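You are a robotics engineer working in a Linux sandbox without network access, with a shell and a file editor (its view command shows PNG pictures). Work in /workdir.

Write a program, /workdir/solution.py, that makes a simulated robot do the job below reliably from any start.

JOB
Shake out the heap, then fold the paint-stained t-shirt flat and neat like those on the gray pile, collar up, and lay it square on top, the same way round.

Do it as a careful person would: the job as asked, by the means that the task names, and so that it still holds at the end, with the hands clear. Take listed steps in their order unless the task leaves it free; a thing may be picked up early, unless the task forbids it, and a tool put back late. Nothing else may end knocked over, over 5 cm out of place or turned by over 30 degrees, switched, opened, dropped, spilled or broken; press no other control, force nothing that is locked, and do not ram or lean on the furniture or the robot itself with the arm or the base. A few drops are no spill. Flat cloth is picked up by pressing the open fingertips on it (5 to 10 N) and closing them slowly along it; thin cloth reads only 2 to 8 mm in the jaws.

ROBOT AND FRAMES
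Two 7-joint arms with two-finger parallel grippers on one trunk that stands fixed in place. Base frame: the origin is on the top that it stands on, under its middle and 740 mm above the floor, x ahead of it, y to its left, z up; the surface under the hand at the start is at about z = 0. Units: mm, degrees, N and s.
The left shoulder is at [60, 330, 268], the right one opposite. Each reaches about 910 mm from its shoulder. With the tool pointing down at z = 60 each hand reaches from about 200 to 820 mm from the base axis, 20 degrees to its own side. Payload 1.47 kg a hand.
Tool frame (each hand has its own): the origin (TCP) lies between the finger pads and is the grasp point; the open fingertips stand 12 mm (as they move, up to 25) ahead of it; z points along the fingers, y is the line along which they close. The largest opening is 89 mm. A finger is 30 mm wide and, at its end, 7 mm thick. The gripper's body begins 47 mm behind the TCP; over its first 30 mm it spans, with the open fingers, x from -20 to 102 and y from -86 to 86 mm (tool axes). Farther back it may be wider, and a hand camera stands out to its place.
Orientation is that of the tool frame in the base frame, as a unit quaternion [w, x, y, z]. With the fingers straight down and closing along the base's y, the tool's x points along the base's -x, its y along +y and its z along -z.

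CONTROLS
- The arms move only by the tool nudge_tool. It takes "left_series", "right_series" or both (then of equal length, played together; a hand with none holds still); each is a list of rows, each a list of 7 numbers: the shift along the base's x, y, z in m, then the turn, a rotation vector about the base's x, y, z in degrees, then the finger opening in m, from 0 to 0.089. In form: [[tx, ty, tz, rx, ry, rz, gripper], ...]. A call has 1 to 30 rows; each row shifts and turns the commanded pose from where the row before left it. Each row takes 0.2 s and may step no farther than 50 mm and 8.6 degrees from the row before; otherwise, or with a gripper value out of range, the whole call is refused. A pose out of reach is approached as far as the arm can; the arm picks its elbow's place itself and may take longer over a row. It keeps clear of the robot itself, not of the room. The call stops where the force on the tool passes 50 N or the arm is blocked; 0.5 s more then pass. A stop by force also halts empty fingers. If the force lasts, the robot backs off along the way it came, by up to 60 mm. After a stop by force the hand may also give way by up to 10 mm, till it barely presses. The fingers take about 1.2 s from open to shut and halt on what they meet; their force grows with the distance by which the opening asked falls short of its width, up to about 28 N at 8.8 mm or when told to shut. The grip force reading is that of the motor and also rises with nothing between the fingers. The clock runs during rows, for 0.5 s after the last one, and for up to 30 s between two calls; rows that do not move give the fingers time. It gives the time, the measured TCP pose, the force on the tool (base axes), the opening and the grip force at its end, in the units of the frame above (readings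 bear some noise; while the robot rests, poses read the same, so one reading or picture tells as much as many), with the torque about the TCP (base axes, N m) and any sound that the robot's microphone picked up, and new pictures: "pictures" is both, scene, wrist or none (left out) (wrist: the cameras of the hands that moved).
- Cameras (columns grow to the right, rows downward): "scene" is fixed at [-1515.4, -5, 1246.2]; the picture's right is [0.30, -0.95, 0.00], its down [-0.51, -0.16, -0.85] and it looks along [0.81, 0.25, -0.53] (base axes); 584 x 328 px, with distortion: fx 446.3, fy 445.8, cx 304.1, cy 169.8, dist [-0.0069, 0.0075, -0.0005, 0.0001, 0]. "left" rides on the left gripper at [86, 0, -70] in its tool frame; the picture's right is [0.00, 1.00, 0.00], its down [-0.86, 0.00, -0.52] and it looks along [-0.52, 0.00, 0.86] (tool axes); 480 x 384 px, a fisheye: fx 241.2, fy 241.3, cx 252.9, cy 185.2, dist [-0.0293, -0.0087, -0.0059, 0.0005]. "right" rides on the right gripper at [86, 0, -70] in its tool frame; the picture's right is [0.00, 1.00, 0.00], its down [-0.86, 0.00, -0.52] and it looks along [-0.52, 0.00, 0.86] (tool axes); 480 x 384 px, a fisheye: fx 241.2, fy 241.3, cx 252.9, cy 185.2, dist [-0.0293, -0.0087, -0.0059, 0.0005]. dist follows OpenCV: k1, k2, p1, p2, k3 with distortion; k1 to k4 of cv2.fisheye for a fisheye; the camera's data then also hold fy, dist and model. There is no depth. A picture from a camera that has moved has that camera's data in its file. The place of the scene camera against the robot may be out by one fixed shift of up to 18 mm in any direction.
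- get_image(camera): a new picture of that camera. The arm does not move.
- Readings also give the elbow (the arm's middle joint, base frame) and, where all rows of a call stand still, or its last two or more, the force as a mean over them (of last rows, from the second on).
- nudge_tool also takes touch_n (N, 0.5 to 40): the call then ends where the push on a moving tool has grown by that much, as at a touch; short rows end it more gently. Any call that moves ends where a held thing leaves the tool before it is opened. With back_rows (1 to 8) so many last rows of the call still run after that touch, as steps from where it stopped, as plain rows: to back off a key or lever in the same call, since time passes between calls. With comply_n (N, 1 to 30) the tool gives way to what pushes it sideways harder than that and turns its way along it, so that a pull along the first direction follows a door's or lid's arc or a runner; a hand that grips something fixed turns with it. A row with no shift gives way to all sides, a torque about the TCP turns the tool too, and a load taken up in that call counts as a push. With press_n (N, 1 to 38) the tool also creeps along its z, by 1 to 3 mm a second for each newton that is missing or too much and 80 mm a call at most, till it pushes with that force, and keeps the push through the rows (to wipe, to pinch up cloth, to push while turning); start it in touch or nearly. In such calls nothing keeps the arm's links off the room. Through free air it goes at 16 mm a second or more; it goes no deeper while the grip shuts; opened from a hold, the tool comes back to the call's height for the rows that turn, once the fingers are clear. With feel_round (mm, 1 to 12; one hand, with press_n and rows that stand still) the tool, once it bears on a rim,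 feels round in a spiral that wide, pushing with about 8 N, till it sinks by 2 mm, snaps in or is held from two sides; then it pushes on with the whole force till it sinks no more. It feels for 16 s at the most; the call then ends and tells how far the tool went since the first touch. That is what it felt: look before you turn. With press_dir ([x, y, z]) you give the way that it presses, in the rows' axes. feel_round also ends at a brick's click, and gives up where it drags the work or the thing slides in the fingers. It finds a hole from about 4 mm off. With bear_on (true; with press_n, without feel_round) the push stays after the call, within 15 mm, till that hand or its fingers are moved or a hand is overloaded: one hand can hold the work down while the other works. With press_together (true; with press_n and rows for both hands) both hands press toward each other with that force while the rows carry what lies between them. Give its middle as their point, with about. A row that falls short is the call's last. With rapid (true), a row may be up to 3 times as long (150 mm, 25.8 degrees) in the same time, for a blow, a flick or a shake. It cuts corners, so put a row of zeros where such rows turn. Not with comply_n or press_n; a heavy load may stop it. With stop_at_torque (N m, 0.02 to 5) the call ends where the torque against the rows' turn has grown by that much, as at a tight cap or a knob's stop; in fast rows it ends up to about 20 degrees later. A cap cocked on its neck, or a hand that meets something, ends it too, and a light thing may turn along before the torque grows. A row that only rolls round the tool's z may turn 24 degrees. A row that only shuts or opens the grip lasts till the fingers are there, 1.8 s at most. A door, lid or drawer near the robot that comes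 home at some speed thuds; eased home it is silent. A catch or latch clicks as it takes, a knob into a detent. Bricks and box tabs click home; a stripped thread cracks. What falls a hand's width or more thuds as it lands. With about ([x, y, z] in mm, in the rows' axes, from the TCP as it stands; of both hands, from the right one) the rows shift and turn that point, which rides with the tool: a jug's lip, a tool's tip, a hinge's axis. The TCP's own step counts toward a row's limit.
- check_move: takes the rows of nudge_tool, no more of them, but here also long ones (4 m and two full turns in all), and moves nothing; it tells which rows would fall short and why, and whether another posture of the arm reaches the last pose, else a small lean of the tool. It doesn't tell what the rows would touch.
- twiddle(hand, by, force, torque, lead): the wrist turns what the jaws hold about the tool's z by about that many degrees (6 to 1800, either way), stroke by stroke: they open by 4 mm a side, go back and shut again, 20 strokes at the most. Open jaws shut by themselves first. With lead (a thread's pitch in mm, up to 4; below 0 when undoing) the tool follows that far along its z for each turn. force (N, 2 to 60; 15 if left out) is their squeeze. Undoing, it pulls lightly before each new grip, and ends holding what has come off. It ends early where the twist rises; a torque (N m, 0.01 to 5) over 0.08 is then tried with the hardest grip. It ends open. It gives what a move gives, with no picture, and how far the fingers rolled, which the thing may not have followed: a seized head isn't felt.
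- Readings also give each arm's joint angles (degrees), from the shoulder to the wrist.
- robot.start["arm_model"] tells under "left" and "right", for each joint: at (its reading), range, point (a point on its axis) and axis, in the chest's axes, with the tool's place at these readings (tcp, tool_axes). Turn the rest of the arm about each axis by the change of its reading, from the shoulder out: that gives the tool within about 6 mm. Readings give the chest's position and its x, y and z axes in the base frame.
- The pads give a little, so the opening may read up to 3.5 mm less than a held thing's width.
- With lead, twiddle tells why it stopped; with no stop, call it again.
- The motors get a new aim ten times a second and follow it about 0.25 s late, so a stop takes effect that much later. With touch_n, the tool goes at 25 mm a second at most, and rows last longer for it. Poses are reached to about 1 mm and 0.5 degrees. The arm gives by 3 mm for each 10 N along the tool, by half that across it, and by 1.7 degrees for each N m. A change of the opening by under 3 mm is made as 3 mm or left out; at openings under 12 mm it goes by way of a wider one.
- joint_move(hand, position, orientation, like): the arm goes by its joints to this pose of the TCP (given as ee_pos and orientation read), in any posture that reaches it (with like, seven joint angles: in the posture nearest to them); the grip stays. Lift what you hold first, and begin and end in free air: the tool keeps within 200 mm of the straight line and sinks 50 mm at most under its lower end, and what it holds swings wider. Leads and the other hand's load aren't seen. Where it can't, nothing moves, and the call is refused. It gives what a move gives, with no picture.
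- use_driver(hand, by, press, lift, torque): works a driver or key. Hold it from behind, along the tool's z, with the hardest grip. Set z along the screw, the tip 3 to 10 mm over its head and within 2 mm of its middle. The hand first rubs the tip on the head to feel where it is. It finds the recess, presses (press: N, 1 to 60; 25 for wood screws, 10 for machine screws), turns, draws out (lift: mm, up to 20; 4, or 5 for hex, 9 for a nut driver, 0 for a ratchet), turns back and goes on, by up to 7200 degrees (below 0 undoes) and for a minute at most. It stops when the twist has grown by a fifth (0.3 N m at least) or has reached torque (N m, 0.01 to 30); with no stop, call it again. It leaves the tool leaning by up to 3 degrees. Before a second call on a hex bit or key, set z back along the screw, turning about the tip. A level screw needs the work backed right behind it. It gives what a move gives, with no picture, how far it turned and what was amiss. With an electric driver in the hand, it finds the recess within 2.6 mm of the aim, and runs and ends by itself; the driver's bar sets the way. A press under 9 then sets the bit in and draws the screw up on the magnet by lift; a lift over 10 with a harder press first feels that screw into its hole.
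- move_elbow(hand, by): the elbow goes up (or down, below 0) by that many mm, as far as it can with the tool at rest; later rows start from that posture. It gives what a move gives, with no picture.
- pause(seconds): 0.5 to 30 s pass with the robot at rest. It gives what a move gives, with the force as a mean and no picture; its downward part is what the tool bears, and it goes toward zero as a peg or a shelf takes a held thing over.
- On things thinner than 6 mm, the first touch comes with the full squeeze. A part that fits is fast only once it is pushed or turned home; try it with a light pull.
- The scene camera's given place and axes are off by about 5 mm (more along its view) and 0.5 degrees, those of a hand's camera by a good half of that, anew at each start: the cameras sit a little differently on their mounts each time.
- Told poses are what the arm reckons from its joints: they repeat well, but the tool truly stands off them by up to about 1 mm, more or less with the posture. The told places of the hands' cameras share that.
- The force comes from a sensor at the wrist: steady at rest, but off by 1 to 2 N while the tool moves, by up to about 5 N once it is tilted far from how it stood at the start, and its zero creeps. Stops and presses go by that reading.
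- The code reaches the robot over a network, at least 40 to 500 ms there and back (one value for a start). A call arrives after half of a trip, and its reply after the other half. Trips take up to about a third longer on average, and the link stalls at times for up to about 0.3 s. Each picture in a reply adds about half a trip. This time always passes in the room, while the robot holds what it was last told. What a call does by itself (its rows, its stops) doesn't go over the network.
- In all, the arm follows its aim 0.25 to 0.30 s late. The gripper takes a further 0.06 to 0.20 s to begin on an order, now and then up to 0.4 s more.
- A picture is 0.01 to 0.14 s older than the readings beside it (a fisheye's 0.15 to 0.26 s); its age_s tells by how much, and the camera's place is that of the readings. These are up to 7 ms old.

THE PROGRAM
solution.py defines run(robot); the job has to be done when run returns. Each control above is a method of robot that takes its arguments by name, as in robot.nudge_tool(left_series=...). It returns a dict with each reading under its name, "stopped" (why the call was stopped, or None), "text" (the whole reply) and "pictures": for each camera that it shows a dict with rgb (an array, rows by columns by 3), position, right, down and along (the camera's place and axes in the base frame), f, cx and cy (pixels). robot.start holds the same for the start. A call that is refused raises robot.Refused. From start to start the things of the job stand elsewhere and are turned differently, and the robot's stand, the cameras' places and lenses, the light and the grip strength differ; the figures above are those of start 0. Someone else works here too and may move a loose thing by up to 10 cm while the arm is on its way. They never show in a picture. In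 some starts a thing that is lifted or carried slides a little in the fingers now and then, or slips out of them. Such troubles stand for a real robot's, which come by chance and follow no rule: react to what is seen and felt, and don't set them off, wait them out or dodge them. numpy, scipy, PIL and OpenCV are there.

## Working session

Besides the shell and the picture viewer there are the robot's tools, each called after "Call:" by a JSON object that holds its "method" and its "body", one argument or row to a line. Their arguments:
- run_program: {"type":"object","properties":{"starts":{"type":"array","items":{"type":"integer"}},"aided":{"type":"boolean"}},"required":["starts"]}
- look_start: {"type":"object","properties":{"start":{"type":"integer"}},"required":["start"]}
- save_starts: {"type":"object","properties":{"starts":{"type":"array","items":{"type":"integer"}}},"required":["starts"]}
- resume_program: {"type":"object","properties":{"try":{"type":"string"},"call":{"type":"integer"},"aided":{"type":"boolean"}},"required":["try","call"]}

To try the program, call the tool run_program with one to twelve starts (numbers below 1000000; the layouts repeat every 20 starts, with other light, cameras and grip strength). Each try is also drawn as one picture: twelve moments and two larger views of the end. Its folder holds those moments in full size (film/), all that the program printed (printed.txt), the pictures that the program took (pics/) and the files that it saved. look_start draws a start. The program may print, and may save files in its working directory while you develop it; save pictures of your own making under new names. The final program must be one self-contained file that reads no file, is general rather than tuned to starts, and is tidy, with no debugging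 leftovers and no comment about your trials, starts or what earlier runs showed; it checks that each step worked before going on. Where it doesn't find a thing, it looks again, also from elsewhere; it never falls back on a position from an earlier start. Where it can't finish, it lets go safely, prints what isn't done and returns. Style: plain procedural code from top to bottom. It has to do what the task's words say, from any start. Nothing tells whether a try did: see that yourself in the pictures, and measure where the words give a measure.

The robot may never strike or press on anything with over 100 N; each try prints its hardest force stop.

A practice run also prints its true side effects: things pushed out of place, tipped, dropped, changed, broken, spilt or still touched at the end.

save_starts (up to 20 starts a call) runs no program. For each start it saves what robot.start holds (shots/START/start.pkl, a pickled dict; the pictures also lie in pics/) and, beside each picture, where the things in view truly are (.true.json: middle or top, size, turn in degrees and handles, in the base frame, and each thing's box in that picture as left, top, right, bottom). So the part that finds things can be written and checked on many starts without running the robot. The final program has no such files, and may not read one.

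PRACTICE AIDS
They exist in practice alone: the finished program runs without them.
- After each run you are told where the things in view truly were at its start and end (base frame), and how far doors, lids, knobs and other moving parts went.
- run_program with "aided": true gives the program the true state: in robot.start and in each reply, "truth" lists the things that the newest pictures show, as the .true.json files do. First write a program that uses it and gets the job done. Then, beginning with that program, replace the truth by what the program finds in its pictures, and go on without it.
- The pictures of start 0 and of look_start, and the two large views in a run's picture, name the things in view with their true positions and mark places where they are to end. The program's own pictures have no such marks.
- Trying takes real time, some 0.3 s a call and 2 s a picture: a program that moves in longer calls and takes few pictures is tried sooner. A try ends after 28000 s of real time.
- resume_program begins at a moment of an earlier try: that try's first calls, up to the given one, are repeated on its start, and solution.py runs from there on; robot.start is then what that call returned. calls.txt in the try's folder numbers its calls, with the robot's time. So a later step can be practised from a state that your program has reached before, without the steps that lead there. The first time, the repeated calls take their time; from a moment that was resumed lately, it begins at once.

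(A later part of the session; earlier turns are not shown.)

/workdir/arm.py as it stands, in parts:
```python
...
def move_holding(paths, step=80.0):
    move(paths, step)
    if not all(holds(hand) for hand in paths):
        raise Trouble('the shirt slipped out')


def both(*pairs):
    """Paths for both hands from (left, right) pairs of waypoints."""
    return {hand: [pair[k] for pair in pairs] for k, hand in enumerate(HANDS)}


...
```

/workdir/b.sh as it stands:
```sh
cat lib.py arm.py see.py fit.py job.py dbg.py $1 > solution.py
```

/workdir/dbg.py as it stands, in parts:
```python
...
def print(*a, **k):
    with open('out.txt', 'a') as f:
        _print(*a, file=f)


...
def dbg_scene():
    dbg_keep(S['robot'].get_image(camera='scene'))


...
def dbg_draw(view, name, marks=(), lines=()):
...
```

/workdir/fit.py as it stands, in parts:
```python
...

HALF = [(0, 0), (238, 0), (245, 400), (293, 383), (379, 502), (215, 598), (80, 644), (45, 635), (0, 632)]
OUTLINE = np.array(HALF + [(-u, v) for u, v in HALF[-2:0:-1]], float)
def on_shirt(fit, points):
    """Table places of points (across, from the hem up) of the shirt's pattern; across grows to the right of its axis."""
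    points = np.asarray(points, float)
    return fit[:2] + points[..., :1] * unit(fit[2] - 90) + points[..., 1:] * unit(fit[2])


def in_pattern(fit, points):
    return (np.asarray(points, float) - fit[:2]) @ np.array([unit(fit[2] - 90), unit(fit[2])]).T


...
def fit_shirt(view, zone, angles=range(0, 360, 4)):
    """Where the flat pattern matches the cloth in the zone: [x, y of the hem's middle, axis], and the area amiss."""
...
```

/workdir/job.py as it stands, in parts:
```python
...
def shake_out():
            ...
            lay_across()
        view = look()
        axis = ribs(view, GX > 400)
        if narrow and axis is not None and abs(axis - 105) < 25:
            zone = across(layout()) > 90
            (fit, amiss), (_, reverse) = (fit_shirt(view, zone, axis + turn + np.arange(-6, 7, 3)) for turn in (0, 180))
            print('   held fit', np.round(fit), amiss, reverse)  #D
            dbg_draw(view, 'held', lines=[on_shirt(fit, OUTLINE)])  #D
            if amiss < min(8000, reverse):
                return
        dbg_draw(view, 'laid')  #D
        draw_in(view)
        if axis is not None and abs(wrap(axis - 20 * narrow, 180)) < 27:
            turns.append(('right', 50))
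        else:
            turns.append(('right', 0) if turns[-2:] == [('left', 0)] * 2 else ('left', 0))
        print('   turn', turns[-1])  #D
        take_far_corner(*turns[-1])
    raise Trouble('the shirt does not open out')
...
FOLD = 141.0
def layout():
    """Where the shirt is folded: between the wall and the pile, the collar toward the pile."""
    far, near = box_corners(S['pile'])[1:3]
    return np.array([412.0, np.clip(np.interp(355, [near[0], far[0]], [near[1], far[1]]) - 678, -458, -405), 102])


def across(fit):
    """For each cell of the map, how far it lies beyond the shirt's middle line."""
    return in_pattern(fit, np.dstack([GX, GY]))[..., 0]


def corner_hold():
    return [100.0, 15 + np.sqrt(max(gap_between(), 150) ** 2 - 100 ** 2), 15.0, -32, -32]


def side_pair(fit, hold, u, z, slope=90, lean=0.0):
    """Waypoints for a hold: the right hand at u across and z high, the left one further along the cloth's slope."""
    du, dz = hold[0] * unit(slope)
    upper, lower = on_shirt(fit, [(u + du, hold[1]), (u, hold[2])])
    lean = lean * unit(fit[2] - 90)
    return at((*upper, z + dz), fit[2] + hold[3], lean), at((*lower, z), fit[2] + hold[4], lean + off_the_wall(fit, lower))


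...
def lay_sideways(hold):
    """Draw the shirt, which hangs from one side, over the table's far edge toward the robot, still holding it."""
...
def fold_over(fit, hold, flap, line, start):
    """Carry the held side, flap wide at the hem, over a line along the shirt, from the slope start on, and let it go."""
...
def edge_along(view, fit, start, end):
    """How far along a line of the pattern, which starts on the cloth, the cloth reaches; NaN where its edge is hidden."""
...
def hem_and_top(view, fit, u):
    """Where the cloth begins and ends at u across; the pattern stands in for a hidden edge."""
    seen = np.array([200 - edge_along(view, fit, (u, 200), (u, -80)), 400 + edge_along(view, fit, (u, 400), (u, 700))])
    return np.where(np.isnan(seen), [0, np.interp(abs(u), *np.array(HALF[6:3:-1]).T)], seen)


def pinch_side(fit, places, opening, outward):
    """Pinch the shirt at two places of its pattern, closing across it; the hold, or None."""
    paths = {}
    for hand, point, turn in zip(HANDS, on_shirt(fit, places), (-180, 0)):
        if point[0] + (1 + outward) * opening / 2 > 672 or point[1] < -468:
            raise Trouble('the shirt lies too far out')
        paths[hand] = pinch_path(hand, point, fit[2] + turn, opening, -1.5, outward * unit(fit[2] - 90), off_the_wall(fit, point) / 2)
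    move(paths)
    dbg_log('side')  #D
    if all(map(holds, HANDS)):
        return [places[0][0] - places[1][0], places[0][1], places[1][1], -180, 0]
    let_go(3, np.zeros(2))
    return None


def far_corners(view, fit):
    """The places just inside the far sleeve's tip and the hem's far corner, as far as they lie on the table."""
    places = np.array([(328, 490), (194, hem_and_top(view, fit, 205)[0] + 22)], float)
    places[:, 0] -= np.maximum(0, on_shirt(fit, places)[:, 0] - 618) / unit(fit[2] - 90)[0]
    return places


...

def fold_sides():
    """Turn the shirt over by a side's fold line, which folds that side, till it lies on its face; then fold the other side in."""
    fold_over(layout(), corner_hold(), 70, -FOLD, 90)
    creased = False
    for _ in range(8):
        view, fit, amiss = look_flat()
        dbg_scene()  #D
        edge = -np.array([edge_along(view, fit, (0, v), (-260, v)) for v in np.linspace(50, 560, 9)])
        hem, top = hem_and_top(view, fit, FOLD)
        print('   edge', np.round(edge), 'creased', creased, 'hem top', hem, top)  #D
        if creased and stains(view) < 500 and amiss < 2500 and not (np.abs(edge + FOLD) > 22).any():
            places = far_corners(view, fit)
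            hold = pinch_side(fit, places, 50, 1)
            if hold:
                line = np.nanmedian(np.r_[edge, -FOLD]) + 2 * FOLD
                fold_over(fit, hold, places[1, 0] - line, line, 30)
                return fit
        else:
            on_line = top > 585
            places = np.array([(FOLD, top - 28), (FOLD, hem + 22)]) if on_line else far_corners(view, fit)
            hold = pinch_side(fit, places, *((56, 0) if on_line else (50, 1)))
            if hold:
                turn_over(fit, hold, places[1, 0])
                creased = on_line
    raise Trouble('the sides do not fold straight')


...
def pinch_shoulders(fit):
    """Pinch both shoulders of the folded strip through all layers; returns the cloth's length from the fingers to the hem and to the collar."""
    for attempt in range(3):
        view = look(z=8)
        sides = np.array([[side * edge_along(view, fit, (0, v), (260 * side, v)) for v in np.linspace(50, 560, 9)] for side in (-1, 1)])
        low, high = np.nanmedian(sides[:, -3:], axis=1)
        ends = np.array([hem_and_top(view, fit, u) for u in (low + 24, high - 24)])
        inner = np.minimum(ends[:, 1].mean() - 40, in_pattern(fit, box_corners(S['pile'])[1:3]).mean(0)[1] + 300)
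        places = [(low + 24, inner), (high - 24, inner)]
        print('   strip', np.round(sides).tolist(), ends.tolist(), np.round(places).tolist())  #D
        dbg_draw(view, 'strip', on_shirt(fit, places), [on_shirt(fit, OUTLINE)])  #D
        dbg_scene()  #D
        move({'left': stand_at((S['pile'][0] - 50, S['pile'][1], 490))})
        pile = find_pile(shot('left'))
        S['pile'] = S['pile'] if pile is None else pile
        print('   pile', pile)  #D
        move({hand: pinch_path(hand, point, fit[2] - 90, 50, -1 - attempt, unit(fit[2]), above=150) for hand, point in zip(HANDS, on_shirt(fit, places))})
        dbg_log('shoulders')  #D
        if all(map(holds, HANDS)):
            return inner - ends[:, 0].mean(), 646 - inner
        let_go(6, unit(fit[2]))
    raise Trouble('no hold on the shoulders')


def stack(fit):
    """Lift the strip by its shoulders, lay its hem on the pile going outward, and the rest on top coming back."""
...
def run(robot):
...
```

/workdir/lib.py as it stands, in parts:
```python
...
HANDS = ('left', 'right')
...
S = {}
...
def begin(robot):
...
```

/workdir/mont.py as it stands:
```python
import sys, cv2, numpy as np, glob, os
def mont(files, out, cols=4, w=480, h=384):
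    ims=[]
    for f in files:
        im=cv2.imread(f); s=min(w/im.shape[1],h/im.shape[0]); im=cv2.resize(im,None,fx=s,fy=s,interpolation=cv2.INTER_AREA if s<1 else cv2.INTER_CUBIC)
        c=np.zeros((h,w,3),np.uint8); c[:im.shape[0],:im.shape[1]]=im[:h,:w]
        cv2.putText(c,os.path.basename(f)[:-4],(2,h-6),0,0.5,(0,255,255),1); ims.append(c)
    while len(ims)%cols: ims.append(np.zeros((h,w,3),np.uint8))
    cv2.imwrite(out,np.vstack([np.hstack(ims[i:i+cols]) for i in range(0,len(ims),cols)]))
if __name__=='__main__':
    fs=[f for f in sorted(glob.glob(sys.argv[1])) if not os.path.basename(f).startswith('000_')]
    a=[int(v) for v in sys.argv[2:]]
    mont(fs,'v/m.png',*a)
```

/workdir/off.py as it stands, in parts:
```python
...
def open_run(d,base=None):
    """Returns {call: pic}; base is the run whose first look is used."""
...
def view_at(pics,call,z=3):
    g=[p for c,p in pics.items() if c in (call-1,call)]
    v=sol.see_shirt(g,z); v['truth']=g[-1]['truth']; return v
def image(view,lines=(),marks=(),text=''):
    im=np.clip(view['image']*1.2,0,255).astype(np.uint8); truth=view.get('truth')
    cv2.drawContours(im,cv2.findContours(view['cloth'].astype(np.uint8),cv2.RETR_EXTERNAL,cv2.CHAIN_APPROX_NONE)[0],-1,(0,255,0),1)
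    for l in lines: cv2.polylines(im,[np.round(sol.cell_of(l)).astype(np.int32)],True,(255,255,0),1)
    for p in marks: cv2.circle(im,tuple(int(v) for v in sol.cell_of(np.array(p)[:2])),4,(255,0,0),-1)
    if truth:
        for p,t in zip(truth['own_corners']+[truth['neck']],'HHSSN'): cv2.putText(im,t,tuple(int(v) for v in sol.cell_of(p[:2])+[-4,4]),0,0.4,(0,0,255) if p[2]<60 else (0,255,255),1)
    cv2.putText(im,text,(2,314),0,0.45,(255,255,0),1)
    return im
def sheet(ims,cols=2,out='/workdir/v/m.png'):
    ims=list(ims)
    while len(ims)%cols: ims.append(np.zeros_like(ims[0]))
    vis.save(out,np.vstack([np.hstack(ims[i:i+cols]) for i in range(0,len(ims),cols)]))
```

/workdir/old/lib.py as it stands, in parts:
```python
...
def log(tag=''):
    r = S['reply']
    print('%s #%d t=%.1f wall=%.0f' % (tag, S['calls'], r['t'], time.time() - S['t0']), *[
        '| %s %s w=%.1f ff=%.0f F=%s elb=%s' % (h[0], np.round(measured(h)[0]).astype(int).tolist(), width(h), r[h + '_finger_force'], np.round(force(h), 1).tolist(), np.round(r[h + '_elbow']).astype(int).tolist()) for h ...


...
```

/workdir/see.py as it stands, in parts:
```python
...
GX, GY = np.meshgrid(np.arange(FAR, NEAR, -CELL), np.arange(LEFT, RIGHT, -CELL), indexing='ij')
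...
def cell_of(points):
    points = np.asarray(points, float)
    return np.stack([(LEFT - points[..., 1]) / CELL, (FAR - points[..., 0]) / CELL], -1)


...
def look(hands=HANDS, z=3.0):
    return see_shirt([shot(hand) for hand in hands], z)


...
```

```bash
cd /workdir; cat > mkstate.py <<'EOF'
"""python mkstate.py RUN_DIR BODY_FILE -> res.py: resumes with the pile and spots of that run's first look."""
import sys, base64, zlib, pickle, subprocess
subprocess.run('sh b.sh', shell=True)
from off import *
pics=open_run(sys.argv[1])
model=json.loads(open(sys.argv[1]+'/log.jsonl').readline())['arm_model']
open('state.py','w').write('''

def restore(robot):
    import base64, zlib
    robot.start['arm_model'] = %r
    if 'left_joint angles' not in robot.start:
        robot.start.update({k: v for k, v in robot.pause(seconds=0.5).items() if k != 'pictures'})
    begin(robot)
    S['pile'] = np.array(%r)
    S['spots'] = np.unpackbits(np.frombuffer(zlib.decompress(base64.b64decode(%r)), np.uint8))[:GX.size].reshape(GX.shape) > 0
'''%(model,np.round(S['pile'],1).tolist(),base64.b64encode(zlib.compress(np.packbits(S['spots']).tobytes())).decode()))
EOF
python mkstate.py runs/014_start5; ls runs | tail -8; sed -n 38,52p runs/014_start5/calls.txt | cut -c1-150; grep -v "^gap" runs/014_start5/out.txt | cut -c1-170 | sed -n 1,50p
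```

```text
pile [439. 467.   4. 353. 283.]
013_start10
013_start2
013_start3
013_start8
014_start0
014_start10
014_start2
014_start5
38 88.0 s nudge_tool
39 89.6 s nudge_tool
40 91.2 s nudge_tool
41 92.0 s nudge_tool
42 92.8 s nudge_tool
43 93.6 s nudge_tool
44 96.1 s nudge_tool
45 96.2 s get_image
46 100.7 s nudge_tool
47 100.8 s get_image
48 100.8 s get_image
49 104.0 s nudge_tool
50 107.4 s nudge_tool
51 107.5 s get_image
52 107.6 s get_image
   truth #0 [[134, 144, 2], [233, 46, 1], [115, 19, 2], [208, 139, 1], [344, -44, 2]] open 0.13 top 131.0 down
pile [439. 467.   4. 353. 283.]
pinched #9 t=14.5 wall=145 | l [336, -22, 0] w=7.7 ff=16 F=[-3.1, -2.1, 14.0] | r [500, -350, 620] w=60.5 ff=0 F=[-0.9, 0.1, -0.4]
   truth #14 [[366, -19, 2], [443, -66, 1], [469, -241, 16], [361, -67, 56], [459, -284, 39]] open 0.15 top 126.0 down
pinched #15 t=34.2 wall=621 | l [400, 330, 480] w=59.8 ff=0 F=[0.2, -0.1, 0.1] | r [406, -40, 0] w=6.6 ff=16 F=[0.8, 0.1, 11.0]
   swivel right -7 [-2. 29.] joint j1 -1 err 3.0
   truth #20 [[466, -322, 335], [355, -331, 7], [442, -140, 1], [519, -319, 25], [432, -147, 35]] open 0.14 top 373.0 down
pinched #21 t=50.3 wall=1149 | l [440, -124, 0] w=3.5 ff=28 F=[-0.3, 2.4, 12.7] | r [480, -340, 345] w=5.9 ff=14 F=[0.0, 0.0, -0.4]
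   truth #31 [[594, -361, 663], [572, -203, 327], [574, 249, 649], [622, -153, 285], [597, 172, 475]] open 0.13 top 696.0 down
   truth #33 [[315, -361, 233], [392, -218, 2], [268, 253, 195], [517, -141, 8], [323, 171, 34]] open 0.25 top 264.0 up
   ribs 59 95
   turn ('left', 0)
   truth #36 [[312, -362, 142], [394, -229, 2], [263, 201, 12], [519, -147, 7], [295, 140, 2]] open 0.3 top 176.0 up
pinched #37 t=84.0 wall=1731 | l [510, -150, 0] w=3.8 ff=11 F=[-1.1, -0.1, 2.8] | r [330, -370, 150] w=5.2 ff=28 F=[-0.3, 0.5, -0.5]
   truth #45 [[595, -361, 663], [547, -354, 274], [600, -119, 47], [592, 92, 685], [585, 83, 334]] open 0.09 top 697.0 down
   truth #47 [[332, -380, 206], [514, -389, 2], [699, 15, -11], [216, 54, 303], [342, 121, 2]] open 0.56 top 313.0 up
   ribs 90 789
   held fit [ 353. -460.   90.] 3120.0 16848.0
   stains held 948.0
folded #49 t=104.0 wall=1942 | l [315, 79, 18] w=3.5 ff=9 F=[-0.2, -1.0, -0.7] | r [323, -384, 18] w=4.9 ff=28 F=[-0.6, 1.4, 1.2]
   truth #51 [[315, -370, 32], [514, -389, 2], [700, 15, -10], [319, 65, 29], [344, 121, 2]] open 0.65 top 55.0 up
   ribs 89 758
   flat fit [ 349. -452.   89.] 3668.0 stains 1732.0
   edge [ -94. -109. -119. -128. -138. -119. -171. -184.] exact False face up True
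   swivel right -28 [-15.  29.] joint j1 -87 err 5.0
far side #55 t=113.9 wall=2006 | l [638, 27, 0] w=0.0 ff=12 F=[0.8, -0.8, 3.7] | r [545, -428, -1] w=0.0 ff=23 F=[0.8, -0.5, 5.9]
   truth #57 [[316, -369, 32], [513, -383, 2], [698, 25, -11], [319, 65, 29], [344, 121, 2]] open 0.65 top 55.0 up
   ribs 90 752
   flat fit [ 351. -452.   90.] 3724.0 stains 1712.0
far side #59 t=121.9 wall=2063 | l [640, 28, -1] w=0.0 ff=17 F=[1.2, -0.4, 3.9] | r [547, -428, -2] w=0.0 ff=20 F=[1.0, -0.3, 5.5]
   truth #61 [[320, -367, 31], [513, -380, 2], [696, 34, -12], [318, 65, 29], [343, 122, 2]] open 0.65 top 55.0 up
   ribs 90 679
   flat fit [ 357. -450.   90.] 3756.0 stains 1708.0
far side #63 t=130.1 wall=2114 | l [639, 33, -3] w=2.1 ff=23 F=[1.0, -0.7, 5.2] | r [552, -423, -3] w=0.0 ff=23 F=[0.8, -0.2, 6.9]
   ribs 91 509
   flat fit [ 359. -449.   91.] 3616.0 stains 1724.0
Starting over: no hold on the far side
```

```bash
cd /workdir; cat > r1.py <<'EOF'


def run(robot):
    restore(robot)
    try:
        lay_sideways(corner_hold())
        view = look()
        dbg_draw(view, 'laid')
        stack(fold_sides())
    except (Trouble, robot.Refused) as trouble:
        print('Trouble:', trouble)
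        dbg_scene()
EOF
cat > b.sh <<'EOF'
cat lib.py arm.py see.py fit.py job.py dbg.py "$@" > solution.py
EOF
sh b.sh state.py r1.py; python -c "import solution"
```

```text
(no output)
```

Call:
{"method": "resume_program", "body": {
  "try": "014_start5",
  "call": 44,
  "aided": true
}}

```text
start 5: the program ran to its end; ended at 215 s after 62 calls; force stops 0; side effects: sh tee is still touched; picture: runs/015_start5/film.png
truly, at the start (base frame, mm): paint-stained t-shirt middle [230.0, 40.0, 40.0], its own corners (two of the hem, then the upper outer ends) [[134.0, 144.0, 2.0], [233.0, 46.0, 1.0], [115.0, 19.0, 2.0], [208.0, 139.0, 1.0]], the middle of its top edge [344.0, -44.0, 2.0], 13% lying open; folded gray t-shirt middle [425.0, 461.0, 38.0], turned 94.0 degrees; folded gray t-shirt middle [427.0, 464.0, 19.0], turned 92.0 degrees; shirt board middle [423.0, 464.0, 5.0], turned 93.0 degrees
truly, at the end (base frame, mm): paint-stained t-shirt middle [371.0, -49.0, 47.0], its own corners (two of the hem, then the upper outer ends) [[426.0, -393.0, 10.0], [301.0, -380.0, 20.0], [404.0, 101.0, 136.0], [301.0, 99.0, 69.0]], the middle of its top edge [391.0, 189.0, 164.0], 42% lying open; folded gray t-shirt middle [425.0, 461.0, 38.0], turned 94.0 degrees; folded gray t-shirt middle [427.0, 464.0, 19.0], turned 92.0 degrees; shirt board middle [423.0, 464.0, 5.0], turned 93.0 degrees
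```

```bash
cd /workdir; grep -v "^gap" runs/015_start5/out.txt | cut -c1-220; ls runs/015_start5 runs/015_start5/pics; cat runs/015_start5/printed.txt | tail; python mont.py 'runs/015_start5/d*.png' 2 650 320
```

```text
laid #1 t=100.6 wall=37 | l [210, 29, 318] w=3.5 ff=9 F=[0.8, -1.9, -0.7] | r [340, -405, 225] w=4.9 ff=28 F=[-1.0, 2.3, -0.5]
   truth #2 [[325, -407, 221], [488, -447, 1], [668, 4, 3], [206, 26, 326], [302, 91, 4]] open 0.54 top 336.0 up
folded #4 t=104.4 wall=69 | l [328, 54, 18] w=3.5 ff=9 F=[-0.4, -1.1, 0.0] | r [324, -408, 18] w=4.9 ff=28 F=[-0.2, 1.1, 1.1]
   truth #6 [[317, -394, 31], [488, -448, 2], [668, 4, 3], [328, 41, 28], [304, 93, 2]] open 0.62 top 55.0 up
   ribs 91 525
   flat fit [ 317. -516.   90.] 3516.0 stains 896.0 layout [ 412. -405.  102.]
   edge [ -69.  -69.  -80.  -90.  -98. -111. -129. -136. -152.] creased False hem top 54.0 623.0
side #9 t=114.3 wall=156 | l [454, 80, -1] w=3.5 ff=28 F=[0.8, -0.4, 5.5] | r [458, -439, 0] w=4.5 ff=28 F=[0.5, 1.0, 10.6]
   truth #17 [[592, -342, 265], [608, -292, 564], [623, 163, 442], [566, 126, 143], [602, 273, 484]] open 0.11 top 636.0 up
laid #18 t=129.0 wall=301 | l [152, 197, 12] w=3.5 ff=28 F=[1.0, -2.3, 4.9] | r [270, -357, 12] w=3.5 ff=28 F=[0.3, 3.6, 3.1]
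   truth #20 [[609, -376, 6], [306, -332, 8], [345, 138, 10], [635, 161, 1], [265, 231, 4]] open 0.74 top 47.0 down
   ribs 101 572
   flat fit [ 392. -412.  101.] 2044.0 stains 0.0 layout [ 412. -405.  102.]
   edge [-111. -141. -141. -141. -140. -142. -138. -139. -139.] creased True hem top -3.0 642.0
   swivel right 10 [-10.  29.] joint j1 -6 err 0.0
side #24 t=145.5 wall=418 | l [412, 217, -1] w=3.8 ff=28 F=[-0.2, -0.4, 7.1] | r [527, -366, -1] w=3.8 ff=9 F=[-0.2, 0.9, 7.1]
   truth #31 [[633, -376, 590], [587, -351, 262], [564, 161, 144], [639, 164, 443], [604, 298, 500]] open 0.11 top 636.0 down
laid #32 t=159.1 wall=596 | l [151, 202, 12] w=3.5 ff=28 F=[1.9, -0.8, 6.4] | r [282, -413, 12] w=3.5 ff=9 F=[-0.4, 2.1, 0.8]
   truth #34 [[298, -408, 14], [608, -351, 2], [627, 193, 2], [346, 130, 11], [247, 242, 2]] open 0.75 top 36.0 up
   ribs 101 502
   flat fit [ 384. -374.  101.] 944.0 stains 1260.0 layout [ 412. -405.  102.]
   edge [-141. -144. -144. -144. -145. -141. -144. -147. -148.] creased True hem top -19.0 627.0
   swivel right 7 [ 8. 29.] joint j1 -5 err 0.0
side #38 t=171.6 wall=674 | l [413, 241, -1] w=4.5 ff=28 F=[-0.7, 0.1, 8.2] | r [522, -345, -1] w=3.8 ff=28 F=[0.6, -0.3, 6.6]
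   truth #45 [[594, -388, 277], [614, -383, 563], [631, 160, 454], [556, 122, 149], [603, 276, 483]] open 0.11 top 640.0 up
laid #46 t=185.8 wall=819 | l [154, 187, 12] w=3.8 ff=28 F=[0.7, -2.5, 1.9] | r [285, -429, 12] w=3.8 ff=28 F=[-0.1, 2.9, 1.1]
   truth #48 [[604, -384, 2], [325, -423, 20], [338, 129, 10], [634, 159, 1], [269, 233, 2]] open 0.77 top 35.0 down
   ribs 101 937
   flat fit [ 381. -401.  100.] 1952.0 stains 0.0 layout [ 412. -405.  102.]
   edge [-137. -139. -144. -147. -148. -148. -149. -148. -145.] creased True hem top -22.0 635.0
   swivel right 8 [-9. 29.] joint j1 0 err 0.0
side #52 t=196.7 wall=881 | l [618, 137, -1] w=3.1 ff=4 F=[1.4, 0.3, 4.4] | r [572, -364, -1] w=3.8 ff=9 F=[0.8, 0.5, 5.4]
folded #53 t=201.0 wall=919 | l [263, 76, 18] w=3.1 ff=5 F=[0.4, 0.0, 0.4] | r [473, -381, 18] w=3.8 ff=8 F=[0.0, 0.6, -0.1]
   truth #55 [[451, -405, 10], [326, -422, 20], [341, 127, 9], [227, 64, 32], [273, 231, 3]] open 0.54 top 35.0 down
   strip [[-133.0, -137.0, -142.0, -145.0, -146.0, -144.0, -145.0, -144.0, -141.0], [144.0, 142.0, 141.0, 138.0, 137.0, 137.0, 136.0, 135.0, 132.0]] [[-21.0, 639.0], [-23.0, 644.0]] [[-120.0, 602.0], [111.0, 602.0]]
   pile [440.01260757 467.55823517   3.75172818 352.91421072 281.85369183]
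shoulders #60 t=212.4 wall=1013 | l [161, 171, 2] w=1.8 ff=5 F=[-1.0, 4.2, 16.8] | r [389, 210, -1] w=3.5 ff=28 F=[-0.2, 2.6, 7.9]
   OFF #61 t=214.4 wall=1035 | l [306, 168, 694] w=0.0 ff=0 F=[0.0, 0.1, -0.5] | r [495, 36, 694] w=3.5 ff=28 F=[-0.2, 0.3, -0.6]
['stopped in row 7 (left hand): the held thing left the tool; the commanded pose is now the measured one']
Trouble: stopped in row 7 (left hand): the held thing left the tool; the commanded pose is now the measured one
   truth #62 [[426, -393, 10], [301, -380, 20], [404, 101, 136], [301, 98, 70], [396, 187, 162]] open 0.42 top 249.0 down
runs/015_start5:
calls.txt
d003_laid.png
d007_flat.png
d021_flat.png
d035_flat.png
d049_flat.png
d056_strip.png
film
film.png
log.jsonl
out.txt
pics
printed.txt
solution.py

runs/015_start5/pics:
060_left.json
060_left.png
061_right.json
061_right.png
065_left.json
065_left.png
066_right.json
066_right.png
067_scene.json
067_scene.png
078_scene.json
078_scene.png
082_left.json
082_left.png
083_right.json
083_right.png
084_scene.json
084_scene.png
095_scene.json
095_scene.png
099_left.json
099_left.png
100_right.json
100_right.png
101_scene.json
101_scene.png
111_scene.json
111_scene.png
115_left.json
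115_left.png
116_right.json
116_right.png
117_scene.json
117_scene.png
123_left.json
123_left.png
124_right.json
124_right.png
125_scene.json
125_scene.png
127_left.json
127_left.png
130_scene.json
130_scene.png
```

View /workdir/v/m.png

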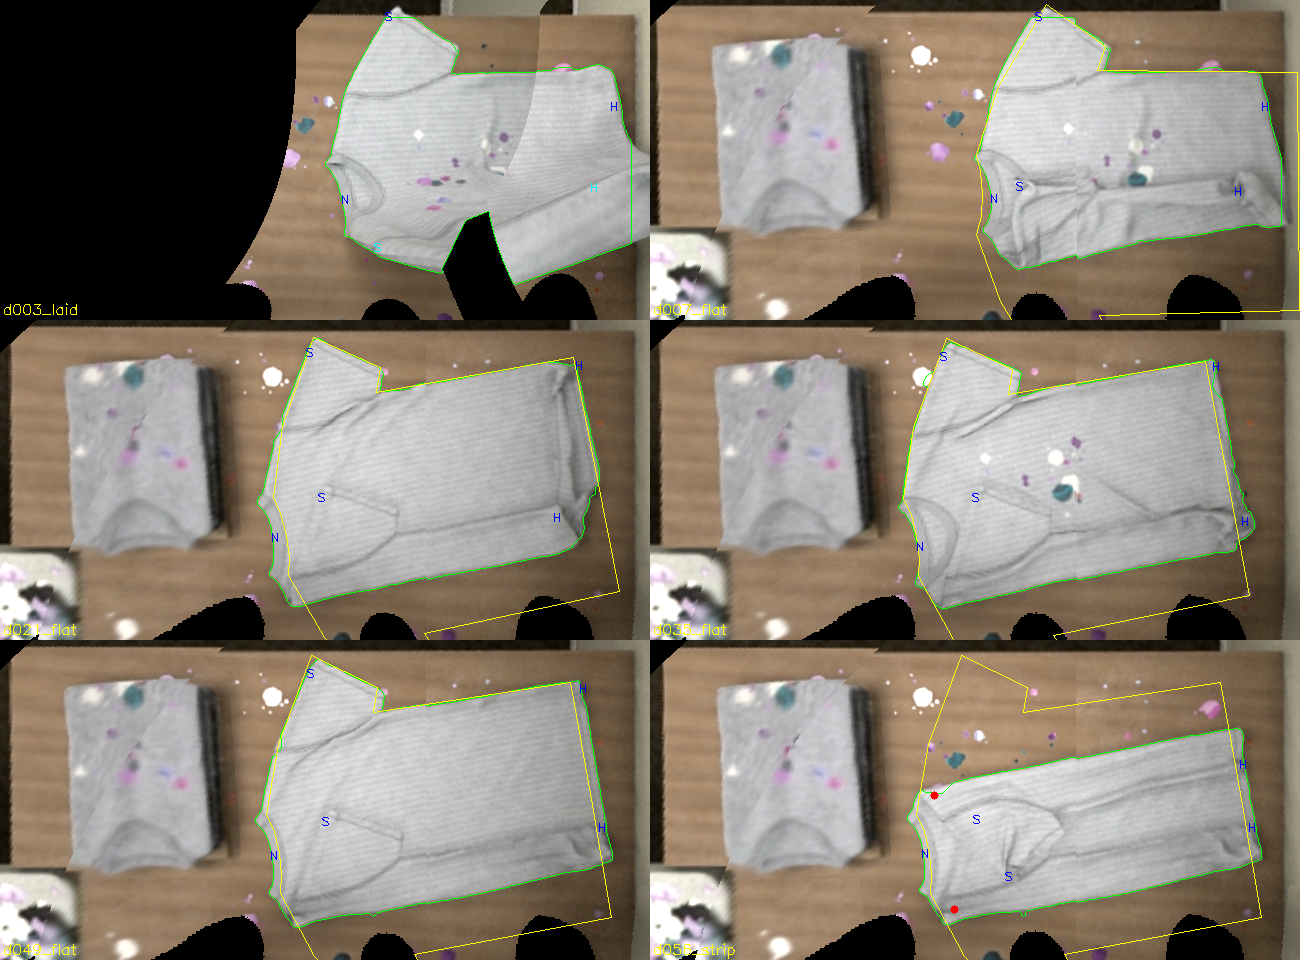

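View /workdir/runs/015_start5/film.png

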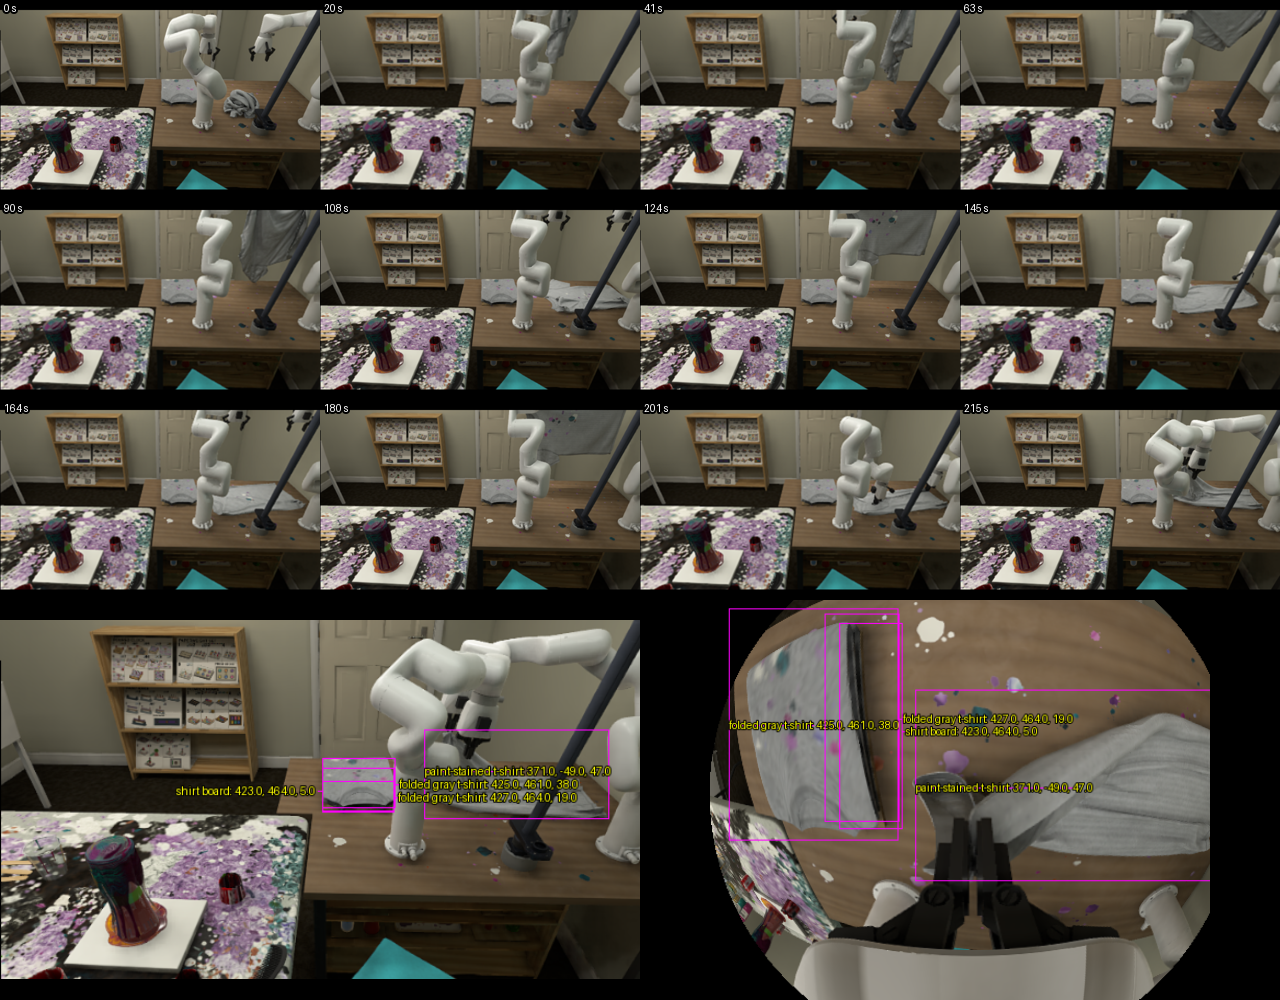

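```bash
cd /workdir; python - <<'EOF'
import json, numpy as np
for l in open('runs/015_start5/log.jsonl'):
    e=json.loads(l)
    if e['call'] in (9,24,38,52,60,61):
        print(e['call'], {h:np.round(e['pose'][h]).tolist() for h in e['pose']}, e['left_ee_pos'], e['left_joint angles'], e['left_wrist_torque'])
EOF
grep "^gap" runs/015_start5/out.txt | cut -c1-40
sh b.sh; cat > t11.py <<'EOF'
from off import *
pics=open_run('runs/015_start5', 'runs/014_start5')
print(list(pics))
ims=[]
for call in (21,35,49,56):
    v=view_at(pics,call)
    fit={21:[392,-412,101.],35:[384,-374,101.],49:[381,-401,100.5],56:[381,-401,100.5]}[call]
    fit=np.array(fit)
    if call!=56: fit=sol.fit_shirt(v, sol.across(sol.layout())>-40, fit[2]+np.arange(-8,9,4))[0]; last=fit
    else: fit=last
    U,V=np.meshgrid(np.arange(400,-200,-1.),np.arange(720,-80,-1.),indexing='ij')
    c=sol.cell_of(sol.on_shirt(fit,np.dstack([U,V]))).astype(np.float32)
    im=cv2.remap(np.clip((v['image']-40)*1.6,0,255).astype(np.uint8),c[...,0],c[...,1],cv2.INTER_CUBIC)
    for u in range(-200,401,50): cv2.line(im,(0,400-u),(12,400-u),(255,255,0)); cv2.putText(im,str(u),(14,404-u),0,0.35,(255,255,0))
    for w in range(0,701,50): cv2.line(im,(720-w,0),(720-w,12),(255,255,0)); cv2.putText(im,str(w),(710-w,24),0,0.35,(255,255,0))
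    cv2.polylines(im,[np.int32(np.c_[720-sol.OUTLINE[:,1],400-sol.OUTLINE[:,0]])],True,(255,255,0),1)
    ims.append(im)
    t=v['truth']; print(call, np.round(sol.in_pattern(fit,np.array(t['own_corners']+[t['neck']])[:,:2])).tolist())
sheet(ims)
EOF
python t11.py
```

```text
9 {'left': [454.0, 80.0, -1.0, -90.0, 0.0, 0.0, 0.0], 'right': [458.0, -439.0, 0.0, 90.0, 0.0, -8.0, 0.0]} [455.4, 79.6, 27.1] [39.2, 19.6, -6.8, 129.5, 5.1, 30.7, -60.9] [0.02, 0.09, 0.0]
24 {'left': [412.0, 217.0, -1.0, -79.0, 0.0, 0.0, 0.0], 'right': [527.0, -366.0, -1.0, 101.0, 0.0, 0.0, 0.0]} [413.6, 216.5, 27.0] [34.6, 6.3, -16.2, 149.7, 4.9, 24.1, -64.9] [-0.07, 0.09, 0.01]
38 {'left': [413.0, 241.0, -1.0, -79.0, 0.0, 0.0, 0.0], 'right': [522.0, -345.0, -1.0, 101.0, 0.0, 0.0, 0.0]} [414.1, 239.1, 27.2] [35.9, 5.6, -20.7, 150.8, 5.0, 23.9, -69.0] [0.01, 0.1, 0.01]
52 {'left': [618.0, 137.0, -1.0, -80.0, 0.0, 0.0, 0.0], 'right': [572.0, -364.0, -1.0, 100.0, 0.0, 0.0, 0.0]} [621.9, 137.3, 27.2] [23.4, 38.4, -5.3, 97.6, 5.1, 43.9, -64.7] [0.02, 0.02, -0.01]
60 {'left': [161.0, 171.0, 2.0, 10.0, -12.0, 22.0, 0.0], 'right': [389.0, 210.0, -1.0, 10.0, 0.0, 0.0, 0.0]} [168.3, 162.0, 29.3] [6.0, -8.3, 54.3, 160.5, 7.3, 50.5, 62.5] [0.23, -0.13, 0.02]
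61 {'left': [306.0, 168.0, 694.0, -35.0, -2.0, -58.0, 0.0], 'right': [495.0, 36.0, 694.0, -35.0, 48.0, 38.0, 0.0]} [205.8, 140.2, 262.1] [21.1, -48.3, 24.3, 145.7, 14.4, 85.4, 36.6] [-0.02, 0.02, -0.01]
gap 518 pull -0.1 #11 t=118.5 wall=193 |
gap 532 pull 0.0 #12 t=119.3 wall=198 | 
gap 546 pull 0.3 #13 t=120.2 wall=204 | 
gap 560 pull 1.3 #14 t=121.0 wall=210 | 
gap 567 pull 2.2 #15 t=121.8 wall=220 | 
gap 594 pull 0.1 #26 t=149.6 wall=489 | 
gap 608 pull 0.3 #27 t=150.4 wall=495 | 
gap 622 pull 1.1 #28 t=151.3 wall=502 | 
gap 629 pull 1.8 #29 t=152.1 wall=510 | 
gap 595 pull 0.1 #40 t=176.2 wall=732 | 
gap 609 pull 0.3 #41 t=177.1 wall=739 | 
gap 623 pull 1.3 #42 t=177.9 wall=746 | 
gap 630 pull 2.4 #43 t=178.7 wall=751 | 
pile [439. 467.   4. 353. 283.]
[2, 3, 6, 7, 20, 21, 34, 35, 48, 49, 55, 56, 59]
21 [[220.0, -6.0], [-69.0, 96.0], [60.0, 549.0], [349.0, 516.0], [-0.0, 656.0]]
35 [[-90.0, -18.0], [225.0, -18.0], [343.0, 513.0], [55.0, 502.0], [-22.0, 630.0]]
49 [[222.0, -21.0], [-59.0, -12.0], [47.0, 530.0], [344.0, 509.0], [-3.0, 644.0]]
56 [[68.0, -16.0], [-58.0, -11.0], [50.0, 527.0], [-73.0, 485.0], [0.0, 641.0]]
```

View /workdir/v/m.png

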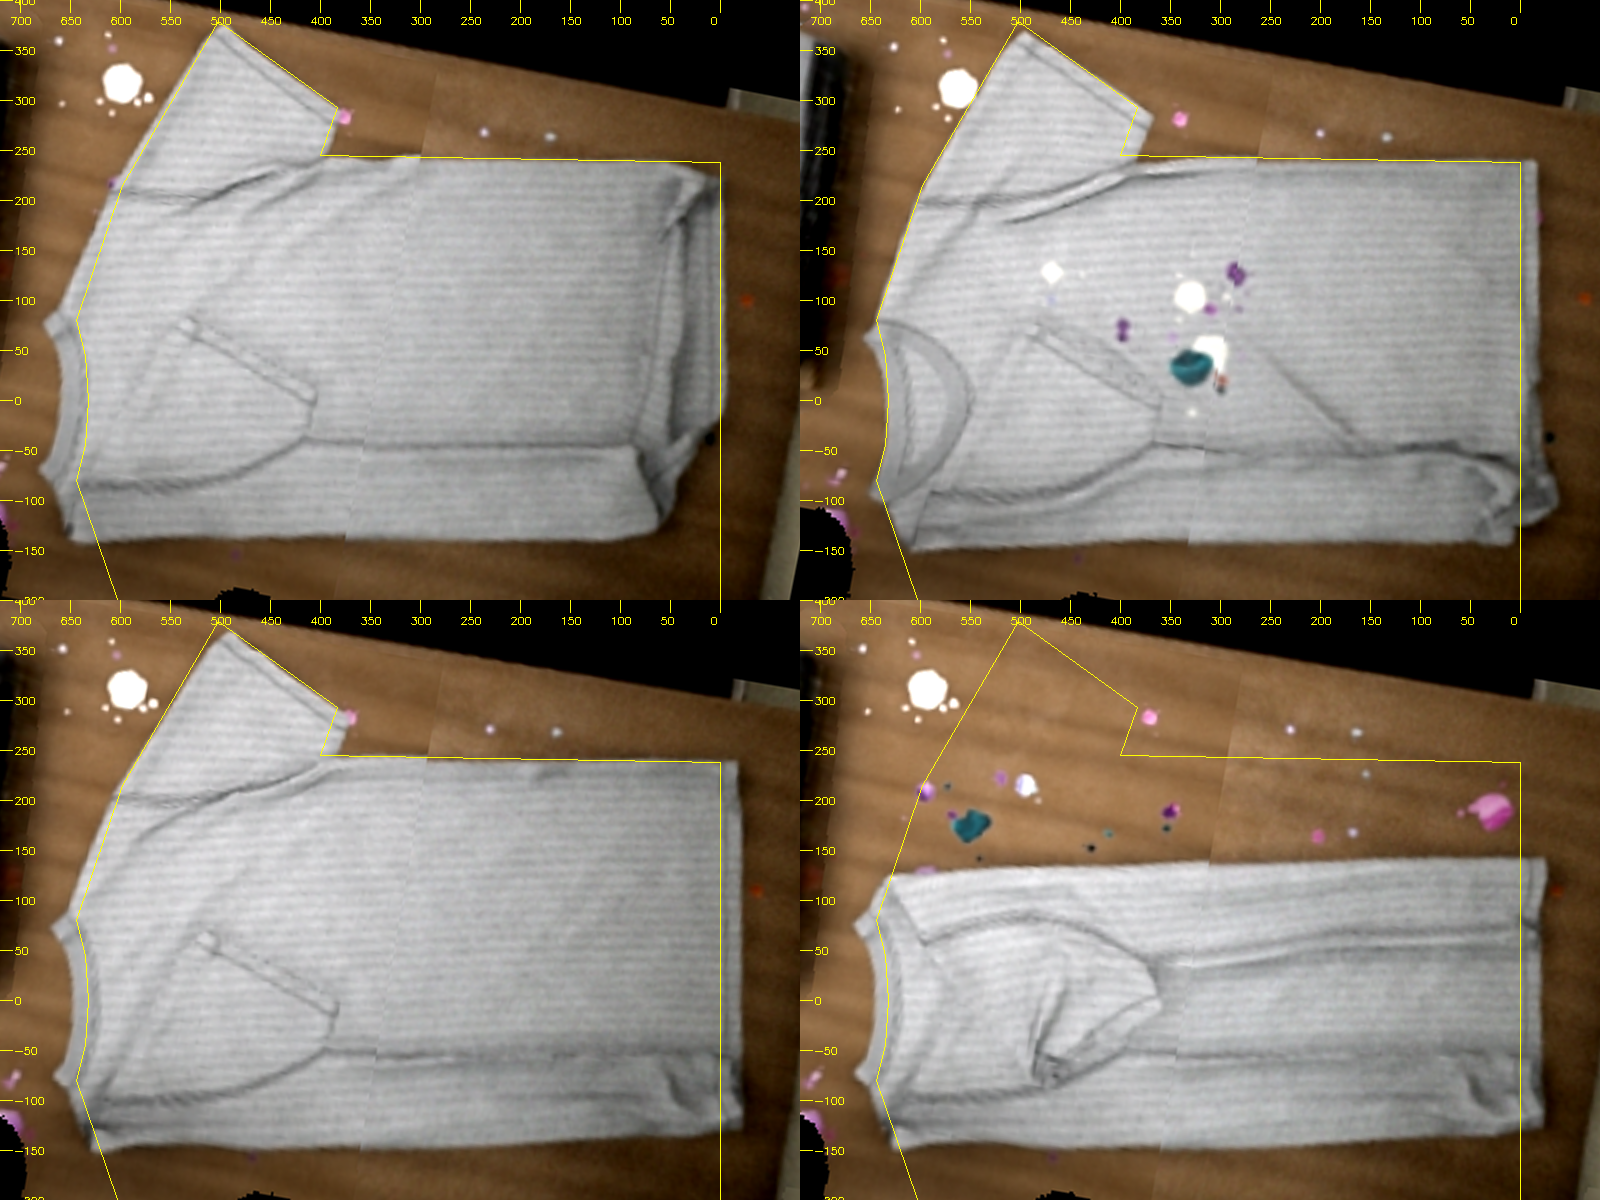

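```bash
cd /workdir; cp job.py old/job_015.py; python - <<'EOF'
import re
s=open('fit.py').read()
s=s.replace("HALF = [(0, 0), (238, 0), (245, 400), (293, 383), (379, 502), (215, 598), (80, 644), (45, 635), (0, 632)]",
"HALF = [(0, 0), (238, 0), (241, 408), (286, 392), (375, 517), (207, 622), (95, 659), (74, 682), (45, 671), (0, 667)]")
open('fit.py','w').write(s)
s=open('job.py').read()
s=s.replace("""    return np.array([412.0, np.clip(np.interp(355, [near[0], far[0]], [near[1], far[1]]) - 678, -458, -405), 102])""",
"""    y = np.clip(np.interp(355, [near[0], far[0]], [near[1], far[1]]) - 720, -470, -420)
    return np.array([np.interp(y, [-470, -440], [378, 412]), y, np.interp(y, [-470, -440], [97, 101])])""")
s=s.replace("400 + edge_along(view, fit, (u, 400), (u, 700))","400 + edge_along(view, fit, (u, 400), (u, 730))")
s=s.replace("places = np.array([(328, 490),","places = np.array([(324, 506),")
s=s.replace("on_line = top > 585","on_line = top > 608")
s=s.replace("""                line = np.nanmedian(np.r_[edge, -FOLD]) + 2 * FOLD
                fold_over(fit, hold, places[1, 0] - line, line, 30)
                return fit
""","""                line = np.nanmedian(np.r_[edge, -FOLD]) + 2 * FOLD + 3
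                fit = np.array([460, fit[1] + 5, 92])
                move_holding(both(side_pair(fit, hold, places[1, 0], 10, 0)), 35)
                fold_over(fit, hold, places[1, 0] - line, line, 30)
                return fit
""")
s=s.replace("np.linspace(50, 560, 9)","np.linspace(50, 580, 9)")
s=s.replace("646 - inner","682 - inner")
s=s.replace("""        if all(map(holds, HANDS)):
            return inner""","""        if min(map(width, HANDS)) > 2.5:
            return inner""")
open('job.py','w').write(s)
EOF
cat > r2.py <<'EOF'


def run(robot):
    restore(robot)
    try:
        stack(fold_sides(True))
    except (Trouble, robot.Refused) as trouble:
        print('Trouble:', trouble)
        dbg_scene()
EOF
python - <<'EOF'
s=open('/workdir/job.py').read()
s=s.replace('''def fold_sides():
    """Turn the shirt over by a side's fold line, which folds that side, till it lies on its face; then fold the other side in."""
    fold_over(layout(), corner_hold(), 70, -FOLD, 90)
    creased = False
''','''def fold_sides(creased=False):
    """Turn the shirt over by a side's fold line, which folds that side, till it lies on its face; then fold the other side in."""
''')
s=s.replace('''            if amiss < min(8000, reverse):
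                return
''','''            if amiss < min(8000, reverse):
                return fold_over(layout(), corner_hold(), 70, -FOLD, 90)
''')
open('/workdir/job.py','w').write(s)
EOF
sed -i 's/        stack(fold_sides())/        fold_over(layout(), corner_hold(), 70, -FOLD, 90)\n        stack(fold_sides())/' r1.py
sed -n 86,106p runs/015_start5/calls.txt; cat dry.py | head -60; cat f2.py
```

```text
86 177.9 s nudge_tool
87 178.7 s nudge_tool
88 180.3 s nudge_tool
89 180.3 s get_image
90 185.8 s nudge_tool
91 189.8 s nudge_tool
92 189.9 s get_image
93 190.0 s get_image
94 190.3 s get_image
95 191.8 s joint_move
96 196.7 s nudge_tool
97 201.0 s nudge_tool
98 205.0 s nudge_tool
99 205.1 s get_image
100 205.2 s get_image
101 205.4 s get_image
102 207.2 s nudge_tool
103 207.3 s get_image
104 212.4 s nudge_tool
105 214.4 s nudge_tool
106 214.5 s get_image


def dry_setup(script, pile=None, lifted=0):
    """Scripted perception, for runs without cloth."""
    global look, holds, ribs, fit_shirt, stains, dbg_draw, dbg_scene, dbg_end, pinch_path, find_pile, shot, tip_of
    real_tip, real_pinch = tip_of, pinch_path
    it = {k: iter(v) for k, v in script.items()}
    def look(hands=HANDS, z=3):
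        fit = layout()
        cloth = polygon(on_shirt(fit, [(-141, 0), (141, 0), (141, 400), (215, 400), (215, 598), (141, 621)][:2 if S.get('n', 0) > 9 else 2] + [(141, 621), (80, 644), (-80, 644), (-141, 621)]))
        return dict(cloth=cloth, known=TABLE, image=np.zeros(GX.shape + (3,), np.float32))
    def tip_of(hand, cloth, direction, inset):
        p = np.array(next(it['tips']), float)
        return real_tip(hand, polygon([p, p - 150 * unit(direction + 35), p - 150 * unit(direction - 35)]), direction, inset)
    holds = lambda hand: True
    ribs = lambda view, zone: next(it['ribs'])
    fit_shirt = lambda view, zone, angles: (layout(), 0 if abs(angles[0] - 100) < 60 else 9000)
    stains = lambda view: 0
    dbg_draw = dbg_scene = lambda *a, **k: None
    dbg_end = lambda: dbg_log('done')
    def pinch_path(hand, point, heading, opening=60.0, level=0.0, *a, **k):
        return real_pinch(hand, point, heading, opening, level + (lifted if np.hypot(point[0] - 230, point[1] - 40) < 200 else 0), *a, **k)
    if pile is not None:
        find_pile, shot = (lambda pic: np.array(pile, float)), (lambda hand: None)
        S['pile'] = np.array(pile, float)


import fake, numpy as np, sys, json
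sol=fake.load(); S=sol.S; st=int(sys.argv[1])
F=fake.Fake(sol,st)
T=json.load(open('shots/%d/pics/000_scene.true.json'%st))['things']; t=max((t for t in T if 'folded' in t['name']),key=lambda t:t['centre'][2])
sol.begin(F)
sol.dry_setup(dict(tips=[(360,60),(440,-70),(440,-100),(590,-230),(620,180)],ribs=[45,0,102]+[102]*9,stains=[900,0]),[*t['centre'][:2],t['yaw']-90,366,286])
sol.move({'left': sol.stand_at((400,330,490)), 'right': sol.stand_at((400, -100, 490))})
F.say=True if len(sys.argv)>2 else 2
tauts=iter([650,600,500]); sp=sol.spread_and_shake
def sp2(): F.taut=next(tauts); sp()
sol.spread_and_shake=sp2
sol.shake_out(); F.taut=560; fit=sol.fold_sides()
sol.stack(fit)
print('T',F.t)
```

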